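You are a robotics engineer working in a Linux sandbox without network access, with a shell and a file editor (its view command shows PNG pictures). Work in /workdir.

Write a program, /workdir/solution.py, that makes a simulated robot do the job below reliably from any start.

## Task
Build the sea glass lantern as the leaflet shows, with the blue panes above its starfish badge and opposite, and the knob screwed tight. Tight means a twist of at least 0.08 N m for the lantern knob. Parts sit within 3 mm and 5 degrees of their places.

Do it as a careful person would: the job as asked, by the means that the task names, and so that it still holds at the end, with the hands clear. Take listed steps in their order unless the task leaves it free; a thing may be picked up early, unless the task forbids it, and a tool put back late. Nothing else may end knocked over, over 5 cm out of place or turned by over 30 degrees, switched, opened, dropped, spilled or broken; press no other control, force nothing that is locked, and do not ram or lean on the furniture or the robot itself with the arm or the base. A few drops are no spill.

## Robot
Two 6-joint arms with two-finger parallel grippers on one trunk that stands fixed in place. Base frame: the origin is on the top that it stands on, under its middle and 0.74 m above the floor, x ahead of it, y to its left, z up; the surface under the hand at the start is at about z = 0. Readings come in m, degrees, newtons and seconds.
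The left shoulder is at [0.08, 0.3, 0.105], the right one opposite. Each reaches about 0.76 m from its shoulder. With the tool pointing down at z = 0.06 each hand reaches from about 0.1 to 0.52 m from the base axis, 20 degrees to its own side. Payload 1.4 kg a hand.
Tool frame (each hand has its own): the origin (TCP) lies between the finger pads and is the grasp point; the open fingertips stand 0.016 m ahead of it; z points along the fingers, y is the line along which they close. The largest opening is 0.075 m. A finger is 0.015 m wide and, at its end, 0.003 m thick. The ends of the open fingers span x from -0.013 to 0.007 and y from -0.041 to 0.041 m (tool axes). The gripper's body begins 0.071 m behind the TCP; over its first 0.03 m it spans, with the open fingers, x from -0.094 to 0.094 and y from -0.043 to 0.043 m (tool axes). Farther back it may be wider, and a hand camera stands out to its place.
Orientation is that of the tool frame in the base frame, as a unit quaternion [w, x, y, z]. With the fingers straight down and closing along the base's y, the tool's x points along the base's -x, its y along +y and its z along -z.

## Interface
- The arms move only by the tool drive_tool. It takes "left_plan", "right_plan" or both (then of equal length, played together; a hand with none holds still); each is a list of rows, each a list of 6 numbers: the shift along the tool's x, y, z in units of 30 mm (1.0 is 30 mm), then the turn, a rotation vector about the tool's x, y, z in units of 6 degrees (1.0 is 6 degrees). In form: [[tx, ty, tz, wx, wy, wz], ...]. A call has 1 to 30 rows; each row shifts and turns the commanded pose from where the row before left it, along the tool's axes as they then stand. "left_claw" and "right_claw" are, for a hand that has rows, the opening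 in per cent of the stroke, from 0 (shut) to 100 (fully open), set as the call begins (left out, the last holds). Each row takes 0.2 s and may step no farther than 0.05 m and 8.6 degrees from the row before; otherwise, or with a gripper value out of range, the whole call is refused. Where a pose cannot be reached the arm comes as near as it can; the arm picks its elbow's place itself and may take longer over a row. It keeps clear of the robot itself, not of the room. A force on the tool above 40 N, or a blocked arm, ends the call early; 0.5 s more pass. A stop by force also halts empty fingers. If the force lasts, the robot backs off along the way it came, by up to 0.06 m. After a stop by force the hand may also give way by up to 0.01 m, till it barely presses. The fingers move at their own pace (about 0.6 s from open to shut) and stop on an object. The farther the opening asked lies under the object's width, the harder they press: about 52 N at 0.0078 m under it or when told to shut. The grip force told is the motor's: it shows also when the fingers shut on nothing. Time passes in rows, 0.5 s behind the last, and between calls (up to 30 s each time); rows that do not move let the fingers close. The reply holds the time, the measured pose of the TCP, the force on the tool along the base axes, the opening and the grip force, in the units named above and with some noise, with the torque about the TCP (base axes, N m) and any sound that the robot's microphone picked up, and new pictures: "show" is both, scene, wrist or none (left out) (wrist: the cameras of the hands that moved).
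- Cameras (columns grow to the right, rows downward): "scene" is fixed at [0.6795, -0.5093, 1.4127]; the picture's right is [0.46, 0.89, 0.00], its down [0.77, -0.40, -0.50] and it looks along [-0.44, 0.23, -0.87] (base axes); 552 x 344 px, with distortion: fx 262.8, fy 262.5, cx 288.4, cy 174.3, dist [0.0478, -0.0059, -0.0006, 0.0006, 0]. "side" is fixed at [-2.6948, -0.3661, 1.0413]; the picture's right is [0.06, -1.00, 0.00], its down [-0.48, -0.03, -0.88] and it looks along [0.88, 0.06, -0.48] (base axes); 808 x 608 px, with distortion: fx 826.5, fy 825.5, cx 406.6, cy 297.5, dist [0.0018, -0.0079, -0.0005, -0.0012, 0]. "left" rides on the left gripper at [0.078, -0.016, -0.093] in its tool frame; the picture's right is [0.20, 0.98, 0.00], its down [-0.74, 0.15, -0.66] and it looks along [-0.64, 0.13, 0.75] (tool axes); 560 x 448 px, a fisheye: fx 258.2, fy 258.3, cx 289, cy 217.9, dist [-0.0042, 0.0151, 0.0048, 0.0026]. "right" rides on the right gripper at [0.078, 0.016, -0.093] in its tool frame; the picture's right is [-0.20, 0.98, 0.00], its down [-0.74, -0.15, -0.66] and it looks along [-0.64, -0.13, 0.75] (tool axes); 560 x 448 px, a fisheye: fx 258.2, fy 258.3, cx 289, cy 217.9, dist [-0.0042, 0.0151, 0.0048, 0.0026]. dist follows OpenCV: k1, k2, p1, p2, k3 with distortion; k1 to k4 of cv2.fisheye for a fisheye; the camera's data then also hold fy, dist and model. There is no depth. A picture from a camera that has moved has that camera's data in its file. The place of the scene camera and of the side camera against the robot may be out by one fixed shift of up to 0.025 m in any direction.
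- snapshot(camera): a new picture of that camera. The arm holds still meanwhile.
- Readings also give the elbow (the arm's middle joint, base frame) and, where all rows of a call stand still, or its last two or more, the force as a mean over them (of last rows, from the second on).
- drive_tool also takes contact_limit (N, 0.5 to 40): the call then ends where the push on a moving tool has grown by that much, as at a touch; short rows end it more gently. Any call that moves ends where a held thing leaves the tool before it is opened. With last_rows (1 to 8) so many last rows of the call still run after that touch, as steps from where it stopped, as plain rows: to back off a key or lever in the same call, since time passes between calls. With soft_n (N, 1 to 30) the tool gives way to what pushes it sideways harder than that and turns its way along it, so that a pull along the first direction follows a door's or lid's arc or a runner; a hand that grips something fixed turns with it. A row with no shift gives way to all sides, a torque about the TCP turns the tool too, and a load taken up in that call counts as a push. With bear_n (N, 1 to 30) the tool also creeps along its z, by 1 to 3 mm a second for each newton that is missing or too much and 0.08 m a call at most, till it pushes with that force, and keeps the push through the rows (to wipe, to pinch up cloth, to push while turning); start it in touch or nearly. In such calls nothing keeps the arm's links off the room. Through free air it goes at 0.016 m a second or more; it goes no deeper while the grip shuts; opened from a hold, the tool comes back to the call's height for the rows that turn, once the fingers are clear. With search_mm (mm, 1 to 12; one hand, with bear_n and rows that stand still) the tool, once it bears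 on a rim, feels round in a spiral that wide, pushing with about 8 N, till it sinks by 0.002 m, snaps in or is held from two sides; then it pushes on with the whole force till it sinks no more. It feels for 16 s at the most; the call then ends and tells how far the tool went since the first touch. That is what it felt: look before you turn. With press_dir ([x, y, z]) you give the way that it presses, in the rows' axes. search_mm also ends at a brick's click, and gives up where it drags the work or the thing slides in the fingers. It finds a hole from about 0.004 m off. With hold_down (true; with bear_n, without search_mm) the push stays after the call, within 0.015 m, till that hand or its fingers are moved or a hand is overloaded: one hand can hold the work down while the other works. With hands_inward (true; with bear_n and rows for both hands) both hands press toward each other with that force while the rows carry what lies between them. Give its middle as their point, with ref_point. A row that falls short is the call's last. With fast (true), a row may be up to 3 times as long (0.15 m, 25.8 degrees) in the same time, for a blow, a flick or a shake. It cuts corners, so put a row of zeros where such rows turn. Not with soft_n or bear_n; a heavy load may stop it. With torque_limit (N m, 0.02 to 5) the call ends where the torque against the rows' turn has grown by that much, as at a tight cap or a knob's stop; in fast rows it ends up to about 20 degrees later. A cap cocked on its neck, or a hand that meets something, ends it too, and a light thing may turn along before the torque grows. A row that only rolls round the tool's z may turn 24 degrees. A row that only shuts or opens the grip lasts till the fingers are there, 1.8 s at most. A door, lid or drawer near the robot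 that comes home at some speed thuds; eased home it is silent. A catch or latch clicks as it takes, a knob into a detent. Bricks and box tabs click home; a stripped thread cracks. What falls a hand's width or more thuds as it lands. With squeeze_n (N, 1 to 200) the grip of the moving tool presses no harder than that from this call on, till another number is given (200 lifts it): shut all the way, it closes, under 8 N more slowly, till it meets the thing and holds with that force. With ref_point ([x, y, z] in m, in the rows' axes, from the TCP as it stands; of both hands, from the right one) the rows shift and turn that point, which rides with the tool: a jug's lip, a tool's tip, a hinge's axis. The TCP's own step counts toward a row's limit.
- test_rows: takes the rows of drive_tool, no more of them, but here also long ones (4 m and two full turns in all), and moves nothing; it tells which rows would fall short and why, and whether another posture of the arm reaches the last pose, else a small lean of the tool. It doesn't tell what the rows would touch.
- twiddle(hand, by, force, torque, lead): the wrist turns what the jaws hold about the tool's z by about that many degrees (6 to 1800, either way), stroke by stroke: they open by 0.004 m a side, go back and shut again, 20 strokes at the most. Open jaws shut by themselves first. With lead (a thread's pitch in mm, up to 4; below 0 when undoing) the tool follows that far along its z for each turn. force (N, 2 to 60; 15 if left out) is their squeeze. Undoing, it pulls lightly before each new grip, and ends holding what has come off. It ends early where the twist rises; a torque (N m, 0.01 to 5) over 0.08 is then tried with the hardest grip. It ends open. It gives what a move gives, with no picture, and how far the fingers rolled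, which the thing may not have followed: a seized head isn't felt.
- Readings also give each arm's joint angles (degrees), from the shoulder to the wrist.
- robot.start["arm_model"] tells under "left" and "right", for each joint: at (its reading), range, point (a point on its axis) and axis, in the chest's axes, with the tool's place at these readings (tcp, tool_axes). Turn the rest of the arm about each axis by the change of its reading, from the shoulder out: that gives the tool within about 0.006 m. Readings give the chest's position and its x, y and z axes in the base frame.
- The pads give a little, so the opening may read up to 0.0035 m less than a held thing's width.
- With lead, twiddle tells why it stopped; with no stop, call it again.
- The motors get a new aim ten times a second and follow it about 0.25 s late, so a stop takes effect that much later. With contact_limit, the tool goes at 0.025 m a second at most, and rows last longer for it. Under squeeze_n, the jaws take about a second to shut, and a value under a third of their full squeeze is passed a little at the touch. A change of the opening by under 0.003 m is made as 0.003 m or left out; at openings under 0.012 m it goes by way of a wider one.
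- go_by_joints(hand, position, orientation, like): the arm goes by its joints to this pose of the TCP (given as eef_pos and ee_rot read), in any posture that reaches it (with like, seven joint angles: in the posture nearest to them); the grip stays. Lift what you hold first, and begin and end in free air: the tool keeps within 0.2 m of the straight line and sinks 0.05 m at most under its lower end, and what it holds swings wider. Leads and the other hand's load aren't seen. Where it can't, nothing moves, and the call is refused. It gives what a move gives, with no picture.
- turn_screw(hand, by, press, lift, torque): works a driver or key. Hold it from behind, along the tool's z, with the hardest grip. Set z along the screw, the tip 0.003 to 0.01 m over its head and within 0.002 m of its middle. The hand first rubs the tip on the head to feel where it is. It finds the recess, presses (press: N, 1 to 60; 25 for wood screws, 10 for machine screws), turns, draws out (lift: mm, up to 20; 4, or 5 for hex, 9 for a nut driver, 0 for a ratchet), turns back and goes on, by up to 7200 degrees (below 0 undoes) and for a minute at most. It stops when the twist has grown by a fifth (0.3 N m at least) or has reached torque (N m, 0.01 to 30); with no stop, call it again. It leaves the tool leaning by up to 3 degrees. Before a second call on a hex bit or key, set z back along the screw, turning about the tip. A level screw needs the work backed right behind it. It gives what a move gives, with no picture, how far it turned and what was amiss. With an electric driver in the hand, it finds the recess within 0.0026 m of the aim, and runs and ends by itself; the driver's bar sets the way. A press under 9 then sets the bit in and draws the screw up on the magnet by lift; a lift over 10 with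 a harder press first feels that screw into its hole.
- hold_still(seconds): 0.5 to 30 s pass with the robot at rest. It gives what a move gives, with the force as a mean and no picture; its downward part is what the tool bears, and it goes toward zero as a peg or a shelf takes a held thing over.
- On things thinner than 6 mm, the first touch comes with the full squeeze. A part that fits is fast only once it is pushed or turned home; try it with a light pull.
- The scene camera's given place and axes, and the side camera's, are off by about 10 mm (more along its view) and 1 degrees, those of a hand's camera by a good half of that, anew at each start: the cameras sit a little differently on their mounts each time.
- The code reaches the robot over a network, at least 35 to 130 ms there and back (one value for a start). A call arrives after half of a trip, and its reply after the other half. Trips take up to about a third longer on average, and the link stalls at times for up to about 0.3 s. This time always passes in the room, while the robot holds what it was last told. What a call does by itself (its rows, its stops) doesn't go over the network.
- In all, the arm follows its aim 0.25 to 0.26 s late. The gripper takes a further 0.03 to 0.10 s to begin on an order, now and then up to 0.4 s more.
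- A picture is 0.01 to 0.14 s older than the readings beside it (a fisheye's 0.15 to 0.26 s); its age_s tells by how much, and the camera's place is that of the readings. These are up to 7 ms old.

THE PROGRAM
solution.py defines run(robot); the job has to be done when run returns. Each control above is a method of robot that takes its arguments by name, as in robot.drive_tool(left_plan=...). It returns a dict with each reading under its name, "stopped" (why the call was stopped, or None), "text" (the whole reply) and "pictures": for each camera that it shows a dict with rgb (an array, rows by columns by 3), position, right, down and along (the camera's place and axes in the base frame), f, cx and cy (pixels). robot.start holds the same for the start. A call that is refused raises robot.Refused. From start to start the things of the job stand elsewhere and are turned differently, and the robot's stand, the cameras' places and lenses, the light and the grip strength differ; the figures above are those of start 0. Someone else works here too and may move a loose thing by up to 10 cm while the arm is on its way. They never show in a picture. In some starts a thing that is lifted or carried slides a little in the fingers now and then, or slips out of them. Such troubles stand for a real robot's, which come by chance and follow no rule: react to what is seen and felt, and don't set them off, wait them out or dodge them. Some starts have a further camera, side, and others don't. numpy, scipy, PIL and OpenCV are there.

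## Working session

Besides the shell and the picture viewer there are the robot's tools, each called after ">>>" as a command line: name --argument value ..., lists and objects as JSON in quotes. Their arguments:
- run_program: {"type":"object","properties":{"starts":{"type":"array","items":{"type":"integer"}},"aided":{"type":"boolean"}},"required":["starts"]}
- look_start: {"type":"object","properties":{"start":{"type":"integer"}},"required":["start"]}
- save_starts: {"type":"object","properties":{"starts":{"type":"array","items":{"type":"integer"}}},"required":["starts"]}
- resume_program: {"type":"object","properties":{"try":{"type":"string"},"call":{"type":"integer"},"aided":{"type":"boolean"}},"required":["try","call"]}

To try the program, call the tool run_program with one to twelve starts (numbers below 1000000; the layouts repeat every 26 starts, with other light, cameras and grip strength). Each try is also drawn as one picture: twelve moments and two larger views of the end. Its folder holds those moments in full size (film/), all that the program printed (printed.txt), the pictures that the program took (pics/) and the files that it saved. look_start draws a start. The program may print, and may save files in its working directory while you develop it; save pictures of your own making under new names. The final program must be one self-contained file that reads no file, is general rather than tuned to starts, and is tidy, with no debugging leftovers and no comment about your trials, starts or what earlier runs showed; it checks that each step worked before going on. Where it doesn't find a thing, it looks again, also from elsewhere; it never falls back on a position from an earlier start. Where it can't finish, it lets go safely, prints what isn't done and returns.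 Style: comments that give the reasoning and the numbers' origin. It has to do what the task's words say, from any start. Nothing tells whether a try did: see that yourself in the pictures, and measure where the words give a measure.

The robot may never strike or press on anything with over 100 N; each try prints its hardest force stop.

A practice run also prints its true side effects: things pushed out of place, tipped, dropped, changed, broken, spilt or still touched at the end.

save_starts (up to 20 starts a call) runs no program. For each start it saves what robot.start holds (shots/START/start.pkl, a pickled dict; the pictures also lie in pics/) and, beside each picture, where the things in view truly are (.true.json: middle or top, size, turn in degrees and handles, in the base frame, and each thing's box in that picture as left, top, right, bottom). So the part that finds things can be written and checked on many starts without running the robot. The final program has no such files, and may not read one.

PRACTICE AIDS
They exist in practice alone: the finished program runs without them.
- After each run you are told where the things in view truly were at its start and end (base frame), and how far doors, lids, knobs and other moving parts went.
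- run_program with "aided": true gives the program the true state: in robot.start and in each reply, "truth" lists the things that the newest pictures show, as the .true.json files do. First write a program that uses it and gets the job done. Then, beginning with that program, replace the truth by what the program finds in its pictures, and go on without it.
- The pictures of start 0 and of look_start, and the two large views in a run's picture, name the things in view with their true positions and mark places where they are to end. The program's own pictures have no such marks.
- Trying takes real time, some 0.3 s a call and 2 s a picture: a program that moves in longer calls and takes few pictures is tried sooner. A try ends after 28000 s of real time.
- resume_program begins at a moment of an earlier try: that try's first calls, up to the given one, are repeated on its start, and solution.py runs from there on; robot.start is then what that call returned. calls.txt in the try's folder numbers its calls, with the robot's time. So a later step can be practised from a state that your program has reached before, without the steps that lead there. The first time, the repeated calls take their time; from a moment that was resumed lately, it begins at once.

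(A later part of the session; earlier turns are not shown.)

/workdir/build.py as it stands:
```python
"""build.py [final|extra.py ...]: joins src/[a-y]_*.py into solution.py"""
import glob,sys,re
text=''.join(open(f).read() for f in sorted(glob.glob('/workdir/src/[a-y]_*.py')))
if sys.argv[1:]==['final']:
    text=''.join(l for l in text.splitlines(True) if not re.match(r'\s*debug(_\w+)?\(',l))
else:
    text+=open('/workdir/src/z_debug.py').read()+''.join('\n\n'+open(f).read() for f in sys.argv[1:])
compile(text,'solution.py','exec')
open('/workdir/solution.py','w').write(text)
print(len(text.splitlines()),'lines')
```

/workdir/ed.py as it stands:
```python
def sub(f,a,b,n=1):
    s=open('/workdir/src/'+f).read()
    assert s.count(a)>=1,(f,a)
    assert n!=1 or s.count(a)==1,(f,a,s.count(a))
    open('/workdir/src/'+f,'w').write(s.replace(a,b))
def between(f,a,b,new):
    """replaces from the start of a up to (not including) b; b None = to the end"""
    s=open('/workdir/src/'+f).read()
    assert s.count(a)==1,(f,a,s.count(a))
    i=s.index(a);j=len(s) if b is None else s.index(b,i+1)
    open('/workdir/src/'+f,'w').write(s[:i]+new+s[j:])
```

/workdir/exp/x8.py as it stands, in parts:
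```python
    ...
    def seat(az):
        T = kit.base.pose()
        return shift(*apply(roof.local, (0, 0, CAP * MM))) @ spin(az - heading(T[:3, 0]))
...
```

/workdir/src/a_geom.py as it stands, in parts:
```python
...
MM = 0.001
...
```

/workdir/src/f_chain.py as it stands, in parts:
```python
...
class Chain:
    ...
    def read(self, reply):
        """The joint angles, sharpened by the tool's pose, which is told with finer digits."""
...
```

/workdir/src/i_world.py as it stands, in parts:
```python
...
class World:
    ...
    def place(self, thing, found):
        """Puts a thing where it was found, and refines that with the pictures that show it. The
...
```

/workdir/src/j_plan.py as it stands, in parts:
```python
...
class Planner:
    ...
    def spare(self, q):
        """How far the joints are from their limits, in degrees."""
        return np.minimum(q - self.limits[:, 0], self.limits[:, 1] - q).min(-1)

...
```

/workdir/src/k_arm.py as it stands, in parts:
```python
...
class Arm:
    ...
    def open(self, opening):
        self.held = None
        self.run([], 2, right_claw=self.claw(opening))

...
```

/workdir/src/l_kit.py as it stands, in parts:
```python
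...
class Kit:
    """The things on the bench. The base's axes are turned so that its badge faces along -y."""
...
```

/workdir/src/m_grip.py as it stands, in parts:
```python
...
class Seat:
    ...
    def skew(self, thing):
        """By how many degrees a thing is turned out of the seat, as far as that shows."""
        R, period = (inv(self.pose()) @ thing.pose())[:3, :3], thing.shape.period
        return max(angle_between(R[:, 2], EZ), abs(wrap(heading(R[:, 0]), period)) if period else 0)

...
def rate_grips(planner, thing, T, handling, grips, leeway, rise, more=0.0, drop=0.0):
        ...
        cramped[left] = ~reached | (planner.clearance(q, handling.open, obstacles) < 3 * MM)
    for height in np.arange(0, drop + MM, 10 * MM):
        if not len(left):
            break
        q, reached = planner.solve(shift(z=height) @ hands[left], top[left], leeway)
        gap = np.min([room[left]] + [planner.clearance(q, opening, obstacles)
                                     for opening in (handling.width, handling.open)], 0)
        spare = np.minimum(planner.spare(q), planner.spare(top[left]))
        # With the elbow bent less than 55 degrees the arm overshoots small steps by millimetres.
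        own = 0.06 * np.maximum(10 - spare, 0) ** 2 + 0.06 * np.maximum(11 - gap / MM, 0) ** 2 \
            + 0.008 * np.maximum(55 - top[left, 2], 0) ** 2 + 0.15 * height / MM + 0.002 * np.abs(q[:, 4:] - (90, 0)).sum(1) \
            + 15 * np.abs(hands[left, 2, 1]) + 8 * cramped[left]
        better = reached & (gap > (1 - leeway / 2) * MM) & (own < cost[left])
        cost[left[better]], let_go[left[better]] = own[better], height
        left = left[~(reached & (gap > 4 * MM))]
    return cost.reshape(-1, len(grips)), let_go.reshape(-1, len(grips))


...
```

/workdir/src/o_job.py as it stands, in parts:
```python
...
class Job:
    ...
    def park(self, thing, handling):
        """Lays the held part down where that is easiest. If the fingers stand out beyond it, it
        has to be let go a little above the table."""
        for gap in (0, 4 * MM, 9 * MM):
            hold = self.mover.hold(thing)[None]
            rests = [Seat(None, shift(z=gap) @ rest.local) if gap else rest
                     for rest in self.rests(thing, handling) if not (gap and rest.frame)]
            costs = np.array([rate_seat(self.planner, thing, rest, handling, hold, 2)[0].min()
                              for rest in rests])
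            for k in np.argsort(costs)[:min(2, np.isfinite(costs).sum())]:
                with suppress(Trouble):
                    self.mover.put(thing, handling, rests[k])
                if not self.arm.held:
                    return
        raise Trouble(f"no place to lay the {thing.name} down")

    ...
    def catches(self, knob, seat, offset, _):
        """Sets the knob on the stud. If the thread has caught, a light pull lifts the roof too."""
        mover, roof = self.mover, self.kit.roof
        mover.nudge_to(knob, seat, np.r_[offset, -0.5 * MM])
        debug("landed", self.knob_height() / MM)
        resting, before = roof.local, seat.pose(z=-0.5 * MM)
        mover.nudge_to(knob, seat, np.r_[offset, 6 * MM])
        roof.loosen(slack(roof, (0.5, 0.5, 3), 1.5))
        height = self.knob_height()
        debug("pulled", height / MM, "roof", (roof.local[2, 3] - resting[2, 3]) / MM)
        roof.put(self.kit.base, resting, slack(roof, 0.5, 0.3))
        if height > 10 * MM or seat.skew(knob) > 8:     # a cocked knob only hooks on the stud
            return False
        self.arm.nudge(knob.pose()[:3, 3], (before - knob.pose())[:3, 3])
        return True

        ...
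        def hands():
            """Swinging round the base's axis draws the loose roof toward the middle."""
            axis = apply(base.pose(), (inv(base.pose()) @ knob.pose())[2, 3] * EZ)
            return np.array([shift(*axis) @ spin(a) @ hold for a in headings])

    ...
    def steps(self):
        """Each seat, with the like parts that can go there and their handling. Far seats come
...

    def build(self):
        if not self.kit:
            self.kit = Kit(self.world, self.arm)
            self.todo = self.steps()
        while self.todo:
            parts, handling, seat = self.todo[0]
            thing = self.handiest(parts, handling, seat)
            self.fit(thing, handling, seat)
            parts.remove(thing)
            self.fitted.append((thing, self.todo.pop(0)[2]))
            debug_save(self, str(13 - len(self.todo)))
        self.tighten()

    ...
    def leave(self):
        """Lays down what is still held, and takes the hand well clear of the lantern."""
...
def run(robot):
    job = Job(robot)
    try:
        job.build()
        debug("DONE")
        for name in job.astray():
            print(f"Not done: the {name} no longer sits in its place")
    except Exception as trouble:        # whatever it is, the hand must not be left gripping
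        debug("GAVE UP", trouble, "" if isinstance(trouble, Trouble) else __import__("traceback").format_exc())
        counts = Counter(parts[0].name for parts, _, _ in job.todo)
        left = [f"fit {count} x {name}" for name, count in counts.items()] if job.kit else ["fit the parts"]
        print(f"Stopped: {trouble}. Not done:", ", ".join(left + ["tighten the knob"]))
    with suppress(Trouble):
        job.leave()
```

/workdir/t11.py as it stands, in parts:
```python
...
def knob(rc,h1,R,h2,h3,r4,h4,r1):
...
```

View /tmp/k.jpg

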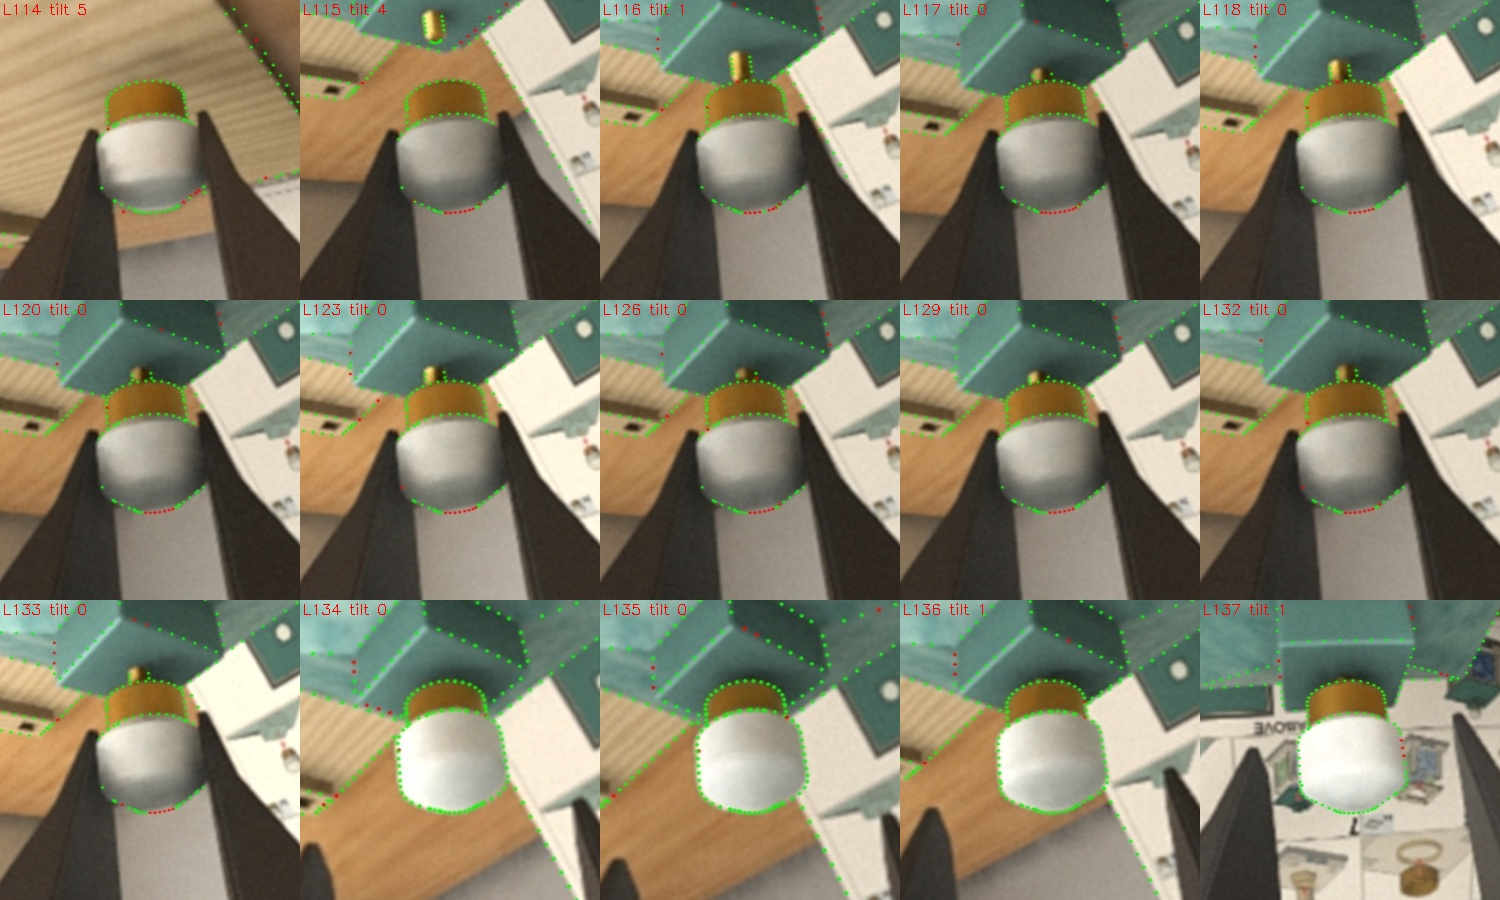

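```bash
cd /workdir && python - <<'E'
from ed import *
sub('o_job.py','''        if height > 10 * MM or seat.skew(knob) > 8:     # a cocked knob only hooks on the stud
''','''        # It stands 7.5 mm high in the thread and 10 mm on the stud. Cocked, it only hooks on.
        if height > 9 * MM or seat.skew(knob) > 8:
''')
E
python build.py; cat src/a_geom.py | sed -n 1,30p; cat src/k_arm.py; awk 'length>104{print FILENAME": "FNR": "length}' src/[a-o]_*.py | wc -l
```

```text
2734 lines
from collections import Counter
from contextlib import suppress
from functools import cached_property, lru_cache

import cv2
import numpy as np
from scipy.linalg import block_diag
from scipy.optimize import lsq_linear
from scipy.sparse.csgraph import dijkstra
from scipy.spatial import ConvexHull
from scipy.spatial.transform import Rotation

MM = 0.001
DEG = np.pi / 180
EX, EY, EZ = np.eye(3)


# ----------------------------------------------------------------------------------------------
# Poses. A pose is a 4 x 4 matrix; a twist is (shift, rotation vector).
# ----------------------------------------------------------------------------------------------

def rot(vector):
    return cv2.Rodrigues(np.asarray(vector, float))[0]


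def rotvec(R):
    return Rotation.from_matrix(R).as_rotvec()


def pose(position=(0, 0, 0), R=None):


# ----------------------------------------------------------------------------------------------
# Driving the right arm.
# ----------------------------------------------------------------------------------------------

class Trouble(Exception):
    """A step did not go as it should."""


class Arm:
    """The joints are springs with dry friction. Rows go on from the pose last commanded, so that
    pose is kept track of, and each joint's command is led by what friction and weight take off."""
    STIFFNESS = np.array([300, 380, 380, 16, 20, 11]) * DEG        # N m per degree (measured)

    def __init__(self, robot, world, planner):
        self.robot, self.world, self.planner = robot, world, planner
        self.chain, self.tool = world.chain, world.tool
        self.aim = self.tool.q.copy()       # the joint angles of the commanded pose
        self.lead = np.zeros(6)             # the part of them that is meant for friction
        self.lag = np.array([0.03, 0.12, 0.04, 0.6, 0.6, 0.6])     # degrees that friction takes
        self.droop = np.zeros(6)            # and that weight adds; both are learnt on the way
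        self.reply = robot.start
        self.held, self.grasp = None, 0.0   # the thing in the fingers, and their opening on it

    @property
    def opening(self):
        return self.reply["right_grip_width"]

    @property
    def load(self):
        return self.held and (self.held.shape, self.held.local)

    def take(self, reply):
        self.reply = reply
        self.world.note(reply)

    def send(self, rows, **options):
        try:
            self.take(self.robot.drive_tool(right_plan=np.round(rows, 5).tolist(), **options))
        except self.robot.Refused as refusal:
            self.relax()
            raise Trouble(f"a move was refused ({refusal})") from None
        debug_call(self, rows, options)
        stopped = self.reply["stopped"]
        # Friction and a light push leave a large joint under 2 degrees off its aim.
        if not stopped and np.abs(self.tool.q - self.aim)[:3].max() > 3.5:
            stopped = "the arm fell short of its aim"
        if stopped:
            self.relax()
            self.take(self.robot.hold_still(seconds=1))     # fingers that lost their load shut
            debug_call(self, [], {"hold": 1})
        if self.held and self.opening < self.grasp / 2:
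            thing, self.held = self.held, None
            self.world.lose(thing)
            raise Trouble(f"the {thing.name} slipped out of the fingers")
        if stopped:
            raise Trouble(stopped)

    def anchor(self):
        """Rows are relative, so the pose commanded drifts off the one kept track of, by some 2 mm
        in 50 calls. An absolute order sets it anew."""
        T, like = self.chain.links(self.aim)[0], np.array(self.reply["right_joint angles"])
        like[self.chain.used] = self.aim
        x, y, z, w = Rotation.from_matrix(T[:3, :3]).as_quat()
        with suppress(self.robot.Refused):
            self.take(self.robot.go_by_joints(hand="right", position=T[:3, 3].tolist(),
                                              orientation=[w, x, y, z], like=like.tolist()))
            debug_call(self, [], {"sync": 1})

    def relax(self):
        """Commands the pose at which the arm stands, so that it presses on nothing."""
        self.aim, self.lead = self.tool.q.copy(), np.zeros(6)
        self.anchor()

    def run(self, aims, rest=0, **options):
        """Commands these joint angles, one for each row, and then stands for some rows."""
        poses = self.chain.links(np.vstack([self.aim, *aims]))[0]
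        rows = [to_twist(inv(a) @ b) / np.repeat([30 * MM, 6 * DEG], 3)
                for a, b in zip(poses, poses[1:])] + [np.zeros(6)] * rest
        for first in range(0, len(rows), 30):
            if len(aims):
                self.aim = aims[min(first + 30, len(aims)) - 1]
            last = first + 30 >= len(rows)
            self.send(rows[first:first + 30],
                      **{k: v for k, v in options.items() if last or k != "show"})

    def follow(self, route, pace=35 * MM, rest=1, touching=False, wait=0, **options):
        """Goes along straight lines in joint space, by this much for each row."""
        aims, at = [self.aim] * (1 + wait), self.tool.q
        for goal in route:
            move, at = goal - at, goal
            self.lead = np.where(np.abs(move) > 0.1, self.lag * np.sign(move),
                                 self.lead.clip(-0.6 * self.lag, 0.6 * self.lag))
            ends = aims[-1], goal + self.lead - self.droop
            way = self.chain.links(np.linspace(*ends, 9))[0]
            steps = np.array([to_twist(inv(a) @ b) for a, b in zip(way, way[1:])])
            count = 8 * max(np.linalg.norm(steps[:, :3], axis=1).max() / pace,
                            np.linalg.norm(steps[:, 3:], axis=1).max() / min(7.5 * DEG, pace / 0.2))
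            aims += list(np.linspace(*ends, int(max(count, np.abs(move).max() / 10)) + 2)[1:])
        self.run(aims[1:], rest, **options)
        if not touching:
            miss = (np.abs(move) > 0.5) * (self.tool.q - at).clip(-0.3, 0.3)
            debug_trail(self, move, pace)
            self.droop += 0.25 * miss
            self.lag[3:] = (self.lag - 0.08 * miss * np.sign(move))[3:].clip(0.2, 1)

    def straight(self, goals, step=10 * MM):
        """The joint angles along straight lines through poses of the tool."""
        start, poses = self.tool.pose(), []
        for goal in np.reshape(goals, (-1, 4, 4)):
            twist = to_twist(inv(start) @ goal)
            count = int(max(np.linalg.norm(twist[:3]) / step, np.linalg.norm(twist[3:]) / (4 * DEG)))
            poses += [blend(start, goal, (k + 1) / (count + 1)) for k in range(count + 1)]
            start = goal
        route = [self.tool.q]
        for T in poses:
            route.append(self.planner.nearest(T, route[-1]))
            miss = to_twist(inv(T) @ self.tool.pose_at(route[-1]))
            if np.linalg.norm(miss[:3]) > 2 * MM or np.linalg.norm(miss[3:]) > 6 * DEG:
                raise Trouble("the arm cannot go straight there")
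        return route[1:]

    def slide(self, goals, pace=12 * MM, **options):
        self.follow(self.straight(goals, pace), 1.2 * pace, **options)

    def nudge(self, point, step, rest=3, **options):
        """Shifts a point that rides on the tool with the three large joints alone, which follow
        to 0.5 mm, while friction holds the wrist."""
        q = self.tool.q
        move = np.linalg.solve(self.planner.lever(q, apply(inv(self.tool.pose()), point))[1], step)
        lead = np.r_[np.where(np.abs(move) > 0.05, self.lag[:3] * np.sign(move), self.lead[:3]), 0, 0, 0]
        goal = np.r_[self.aim[:3] + move + (lead - self.lead)[:3], (q - self.droop)[3:]]
        self.lead = lead
        count = int(np.linalg.norm(step) / (2 * MM)) + 1
        self.run(np.linspace(self.aim, goal, count + 1)[1:], rest, **options)

    def strain(self, q, force):
        """By how many degrees the joints give way when the tool pushes with a force."""
        J = self.chain.jacobian(q + self.tool.bend(q), self.tool.mount)[1]
        return J[:3].T @ force / DEG / self.STIFFNESS

    def travel(self, goal, opening=None, **options):
        """Goes to joint angles by a free way; empty fingers take the opening on the way."""
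        self.anchor()
        wide = max(self.opening, opening or 0)
        for margin in (20 * MM, 10 * MM):
            route = self.planner.path(self.tool.q, goal, wide, self.load, margin)
            if route is not None:
                break
        else:
            raise Trouble("no free way")
        if opening is not None:
            options["right_claw"] = self.claw(opening)
        self.follow(route, **options)

    def claw(self, opening):
        return float(np.clip(100 * opening / STROKE, 0, 100))

    def open(self, opening):
        self.held = None
        self.run([], 2, right_claw=self.claw(opening))

    def shut(self, squeeze):
        self.run([], 6, right_claw=0, squeeze_n=squeeze)

    def look(self, *doubted):
        """Learns from the picture of the last call, or from a new one."""
        if "right" not in (self.reply.get("pictures") or {}):
            self.run([], 2, show="wrist")
        shot = self.world.shot(self.reply)
        self.world.observe(shot, doubted)
        debug_look(self, shot)
        return shot
28
```

```bash
cd /workdir && cp solution.py /tmp/dbg.py && python build.py final && awk 'length>100{print FNR": "length": "$0}' solution.py | cut -c1-150; grep -n -i "debug\|trial\|start [0-9]\|run 0\|earlier\|measured" solution.py | cut -c1-150; cp /tmp/dbg.py solution.py
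```

```text
2621 lines
183: 102:         rows = MM * np.array([[(radius, y, h) for h in np.linspace(*z, 4)] for y in (-half, 0, half)])
320: 107:         return np.stack([np.max([np.exp(-0.5 * (((warm - w) / dw) ** 2 + ((green - n) / dn) ** 2) ** 2 / 3)
744: 101:         torque = sum(9.8 * m * np.cross(axes, at[..., None, :] - points)[..., 2] * (np.arange(6) < n)
867: 101:             u, score, w, aim, found = align(A, peaks + (A @ u).astype(np.float32)[:, None], strength,
960: 102:         seen = np.flatnonzero(shape.shows(eye, points, line) & (np.linalg.norm(across, axis=1) > 0.3))
973: 104:             side = (-(middle[:, None] @ T[:, :3, :3])[:, 0] @ self.SIDES.T.astype(np.float32)).argmax(1)
1155: 101:         """Takes a thing that has fallen off the map. The search for it starts on the table below."""
1175: 105:         others = self.standing(inv(self.camera.pose()), shot, [thing] + self.riders(thing) * bool(whole))
1231: 101:         return View(shot.picture, tool @ self.camera.local, self.white, covers + [(shot.hand, tool)])
1324: 103:             if self.contrast(thing, T @ thing.shape.flip, shots) > self.contrast(thing, T, shots) + 10:
1415: 108:         mast.solid([(x - 0.27 * (z - 100), y, z) for x in (-25, 25) for y in (-25, 25) for z in (100, 700)])
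1420: 110:         foot.solid([(40 * x, y * wide, z) for x, y in CORNERS for wide, z in ((100, 0), (100, 20), (40, 70))])
1452: 109:             q = q + lsq_linear(J * weights[:, None] / MM, miss * weights / MM, (low - q, high - q), "bvls").x
1456: 102:         """Where a spot of the tool is, and how it moves for each degree of the three large joints."""
1517: 103:         poses = np.array([shift(*middle) @ spin(azimuth) @ spin(180 - tilt, EY) @ shift(-0.02, 0, -far)
1527: 101:         others = [(shape, inv(T)) for shape, T in self.obstacles([thing, *self.world.riders(thing)])]
1528: 107:         hidden = [np.any([shape.hides(apply(T, eye), apply(T, points), -2 * MM) for shape, T in others], 0)
1691: 101:             count = int(max(np.linalg.norm(twist[:3]) / step, np.linalg.norm(twist[3:]) / (4 * DEG)))
1710: 105:         lead = np.r_[np.where(np.abs(move) > 0.05, self.lag[:3] * np.sign(move), self.lead[:3]), 0, 0, 0]
1804: 104:         return self.visit(q[planner.clearance(q, arm.opening, planner.obstacles(), arm.load) > 20 * MM])
1829: 103:                 spots = MM * np.array([(x, y, DECK) for x in (-55, -35, 0, 35, 55) for y in (-36, 36)])
1839: 105:             blue = self.world.samples(self.base, apply(turn, spots), -turn[:3, 1], self.shots)[1]["blue"]
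1872: 101:             blue, green = (sum(face[colour].sum() for face in faces) for colour in ("blue", "green"))
2025: 104:         q, reached = planner.solve(shift(z=drop + 10 * MM) @ hands[left] @ shift(z=-30 * MM), top[left])
2036: 126:             + 0.008 * np.maximum(55 - top[left, 2], 0) ** 2 + 0.15 * height / MM + 0.002 * np.abs(q[:, 4:] - (90, 0)).sum(1) \
2055: 105: PROBES = np.array([(0, 0), (0, 0), (1, 0), (-1, 0), (0, 1), (0, -1), (1, 1), (-1, -1), (1, -1), (-1, 1)])
2097: 106:         arm.travel(self.aside(thing.pose() @ hold, handling.open)[1], handling.open, rest=3, show="wrist")
2110: 109:         if not max(handling.width - 5 * MM, handling.width / 2) < self.arm.opening < handling.width + 3 * MM:
2124: 101:             arm.slide(shift(z=lift) @ world.tool.pose(), 6 * MM, rest=3, show="wrist", touching=True)
2131: 103:         thing.confine(world.hand, inv(hold) @ askew, in_pads(thing, (50, 0.2, 50), (loose, 50, loose)))
2210: 102:             self.arm.slide(seat.pose(z=seat.clear + 2 * MM) @ self.hold(thing), 5 * MM, touching=True)
2239: 105:         self.arm.slide(self.aside(self.world.tool.pose(), self.arm.opening)[0][-1], rest=3, show="wrist")
2280: 101:             points = thin(points[other.shape.loose | (points[:, 2] > (BOARD + 4) * MM), :2], 10 * MM)
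2281: 106:             room = np.minimum(room, np.linalg.norm(spots[:, None, :2] - points, axis=2).min(1, initial=1))
2300: 107:             name, seats, depth = ("post", POST_SEATS, 16) if handling is POST else ("pane", PANE_SEATS, 14)
2302: 103:             others = [other for other in self.world.things if other is not thing and other.shape.loose]
2307: 103:         return rests + [Seat(None, shift(*spot) @ T) for spot in self.free_spots(thing) for T in poses]
2371: 108:         costs += np.add.outer(np.abs(rolls) / 10, tight.costs).ravel() + 3 * self.random.random(costs.shape)
2474: 102:             hands = np.array([shift(*knob.pose()[:3, 3]) @ spin(a) @ grip(tilt, 9) for a in headings])
2479: 106:                 strokes.append((count - 0.4 * tilt, tilt, headings[(first + last - count) // 2:][:count]))
2513: 101:                 arm.follow([q + arm.strain(q, -1.5 * EZ) for q in route[leg]], rest=2, touching=True)
2521: 107:             arm.follow(route[leg[-1] - 1::-1], rest=2, touching=True, wait=2, right_claw=arm.claw(42 * MM))
2559: 108:             slots = [Seat(base, spin(turn) @ shift(0, -PITCH * MM, DECK * MM), entry=95, clear=105, drop=50)
2618: 108:         left = [f"fit {count} x {name}" for name, count in counts.items()] if job.kit else ["fit the parts"]
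371:# The kit's parts and the hand, in mm as measured in close pictures. Each part's origin is the
1207:        """Follows these things through earlier pictures."""
1596:    STIFFNESS = np.array([300, 380, 380, 16, 20, 11]) * DEG        # N m per degree (measured)
2212:    def put(self, thing, handling, seat, trials=6, goes_in=None):
2216:            for offset in 2.5 * handling.play * PROBES[:trials]:
2544:        before near ones, which would be in the arm's way. The heights are those measured on the
```

```bash
cd /workdir && python - <<'E'
from ed import *
s=open('src/a_geom.py').read()
open('src/a_geom.py','w').write('''"""Builds the sea glass lantern with the right arm, in the leaflet's order: candle holder, candle,
four posts, blue panes (over the badge and opposite), green panes, top frame, roof and knob.

The arm's readings are off by millimetres and degrees, far more than the parts' fits allow. So the
hand's camera matches the edges of models of the parts, and a filter learns from that where they
are and how the arm errs. Each part is lined up by sight, lowered gently and then checked in its
place. One that has been moved, has slipped or does not sit right is sought again and fitted anew.
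"""
'''+s)
sub('m_grip.py','''        # With the elbow bent less than 55 degrees the arm overshoots small steps by millimetres.
        own = 0.06 * np.maximum(10 - spare, 0) ** 2 + 0.06 * np.maximum(11 - gap / MM, 0) ** 2 \\
            + 0.008 * np.maximum(55 - top[left, 2], 0) ** 2 + 0.15 * height / MM + 0.002 * np.abs(q[:, 4:] - (90, 0)).sum(1) \\
            + 15 * np.abs(hands[left, 2, 1]) + 8 * cramped[left]
''','''        # The arm's faults, some 5 degrees and 5 mm, should fit twice into what is spare. With the
        # elbow bent less than 55 degrees the arm overshoots small steps by millimetres.
        own = 0.06 * np.maximum(10 - spare, 0) ** 2 + 0.06 * np.maximum(11 - gap / MM, 0) ** 2 \\
            + 0.008 * np.maximum(55 - top[left, 2], 0) ** 2 + 0.15 * height / MM \\
            + 0.002 * np.abs(q[:, 4:] - (90, 0)).sum(1) + 15 * np.abs(hands[left, 2, 1]) + 8 * cramped[left]
''')
sub('o_job.py','''    def build(self):
        if not self.kit:
            self.kit = Kit(self.world, self.arm)
            self.todo = self.steps()
        while self.todo:''','''    def find_kit(self):
        self.kit = Kit(self.world, self.arm)
        self.todo = self.steps()

    def build(self):
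        while self.todo:''')
sub('o_job.py','''    try:
        job.build()
''','''    try:
        job.find_kit()
        job.build()
''')
sub('o_job.py','''    with suppress(Trouble):
        job.leave()''','''    try:
        job.leave()
    except Exception as trouble:
        print(f"The hand may not be clear of the lantern: {trouble}")''')
E
python build.py; tail -22 src/o_job.py
```

```text
2747 lines
                self.release(handling)
        if self.kit:
            self.kit.survey(SURVEY[:1])


def run(robot):
    job = Job(robot)
    try:
        job.find_kit()
        job.build()
        debug("DONE")
        for name in job.astray():
            print(f"Not done: the {name} no longer sits in its place")
    except Exception as trouble:        # whatever it is, the hand must not be left gripping
        debug("GAVE UP", trouble, "" if isinstance(trouble, Trouble) else __import__("traceback").format_exc())
        counts = Counter(parts[0].name for parts, _, _ in job.todo)
        left = [f"fit {count} x {name}" for name, count in counts.items()] if job.kit else ["fit the parts"]
        print(f"Stopped: {trouble}. Not done:", ", ".join(left + ["tighten the knob"]))
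    try:
        job.leave()
    except Exception as trouble:
        print(f"The hand may not be clear of the lantern: {trouble}")
```

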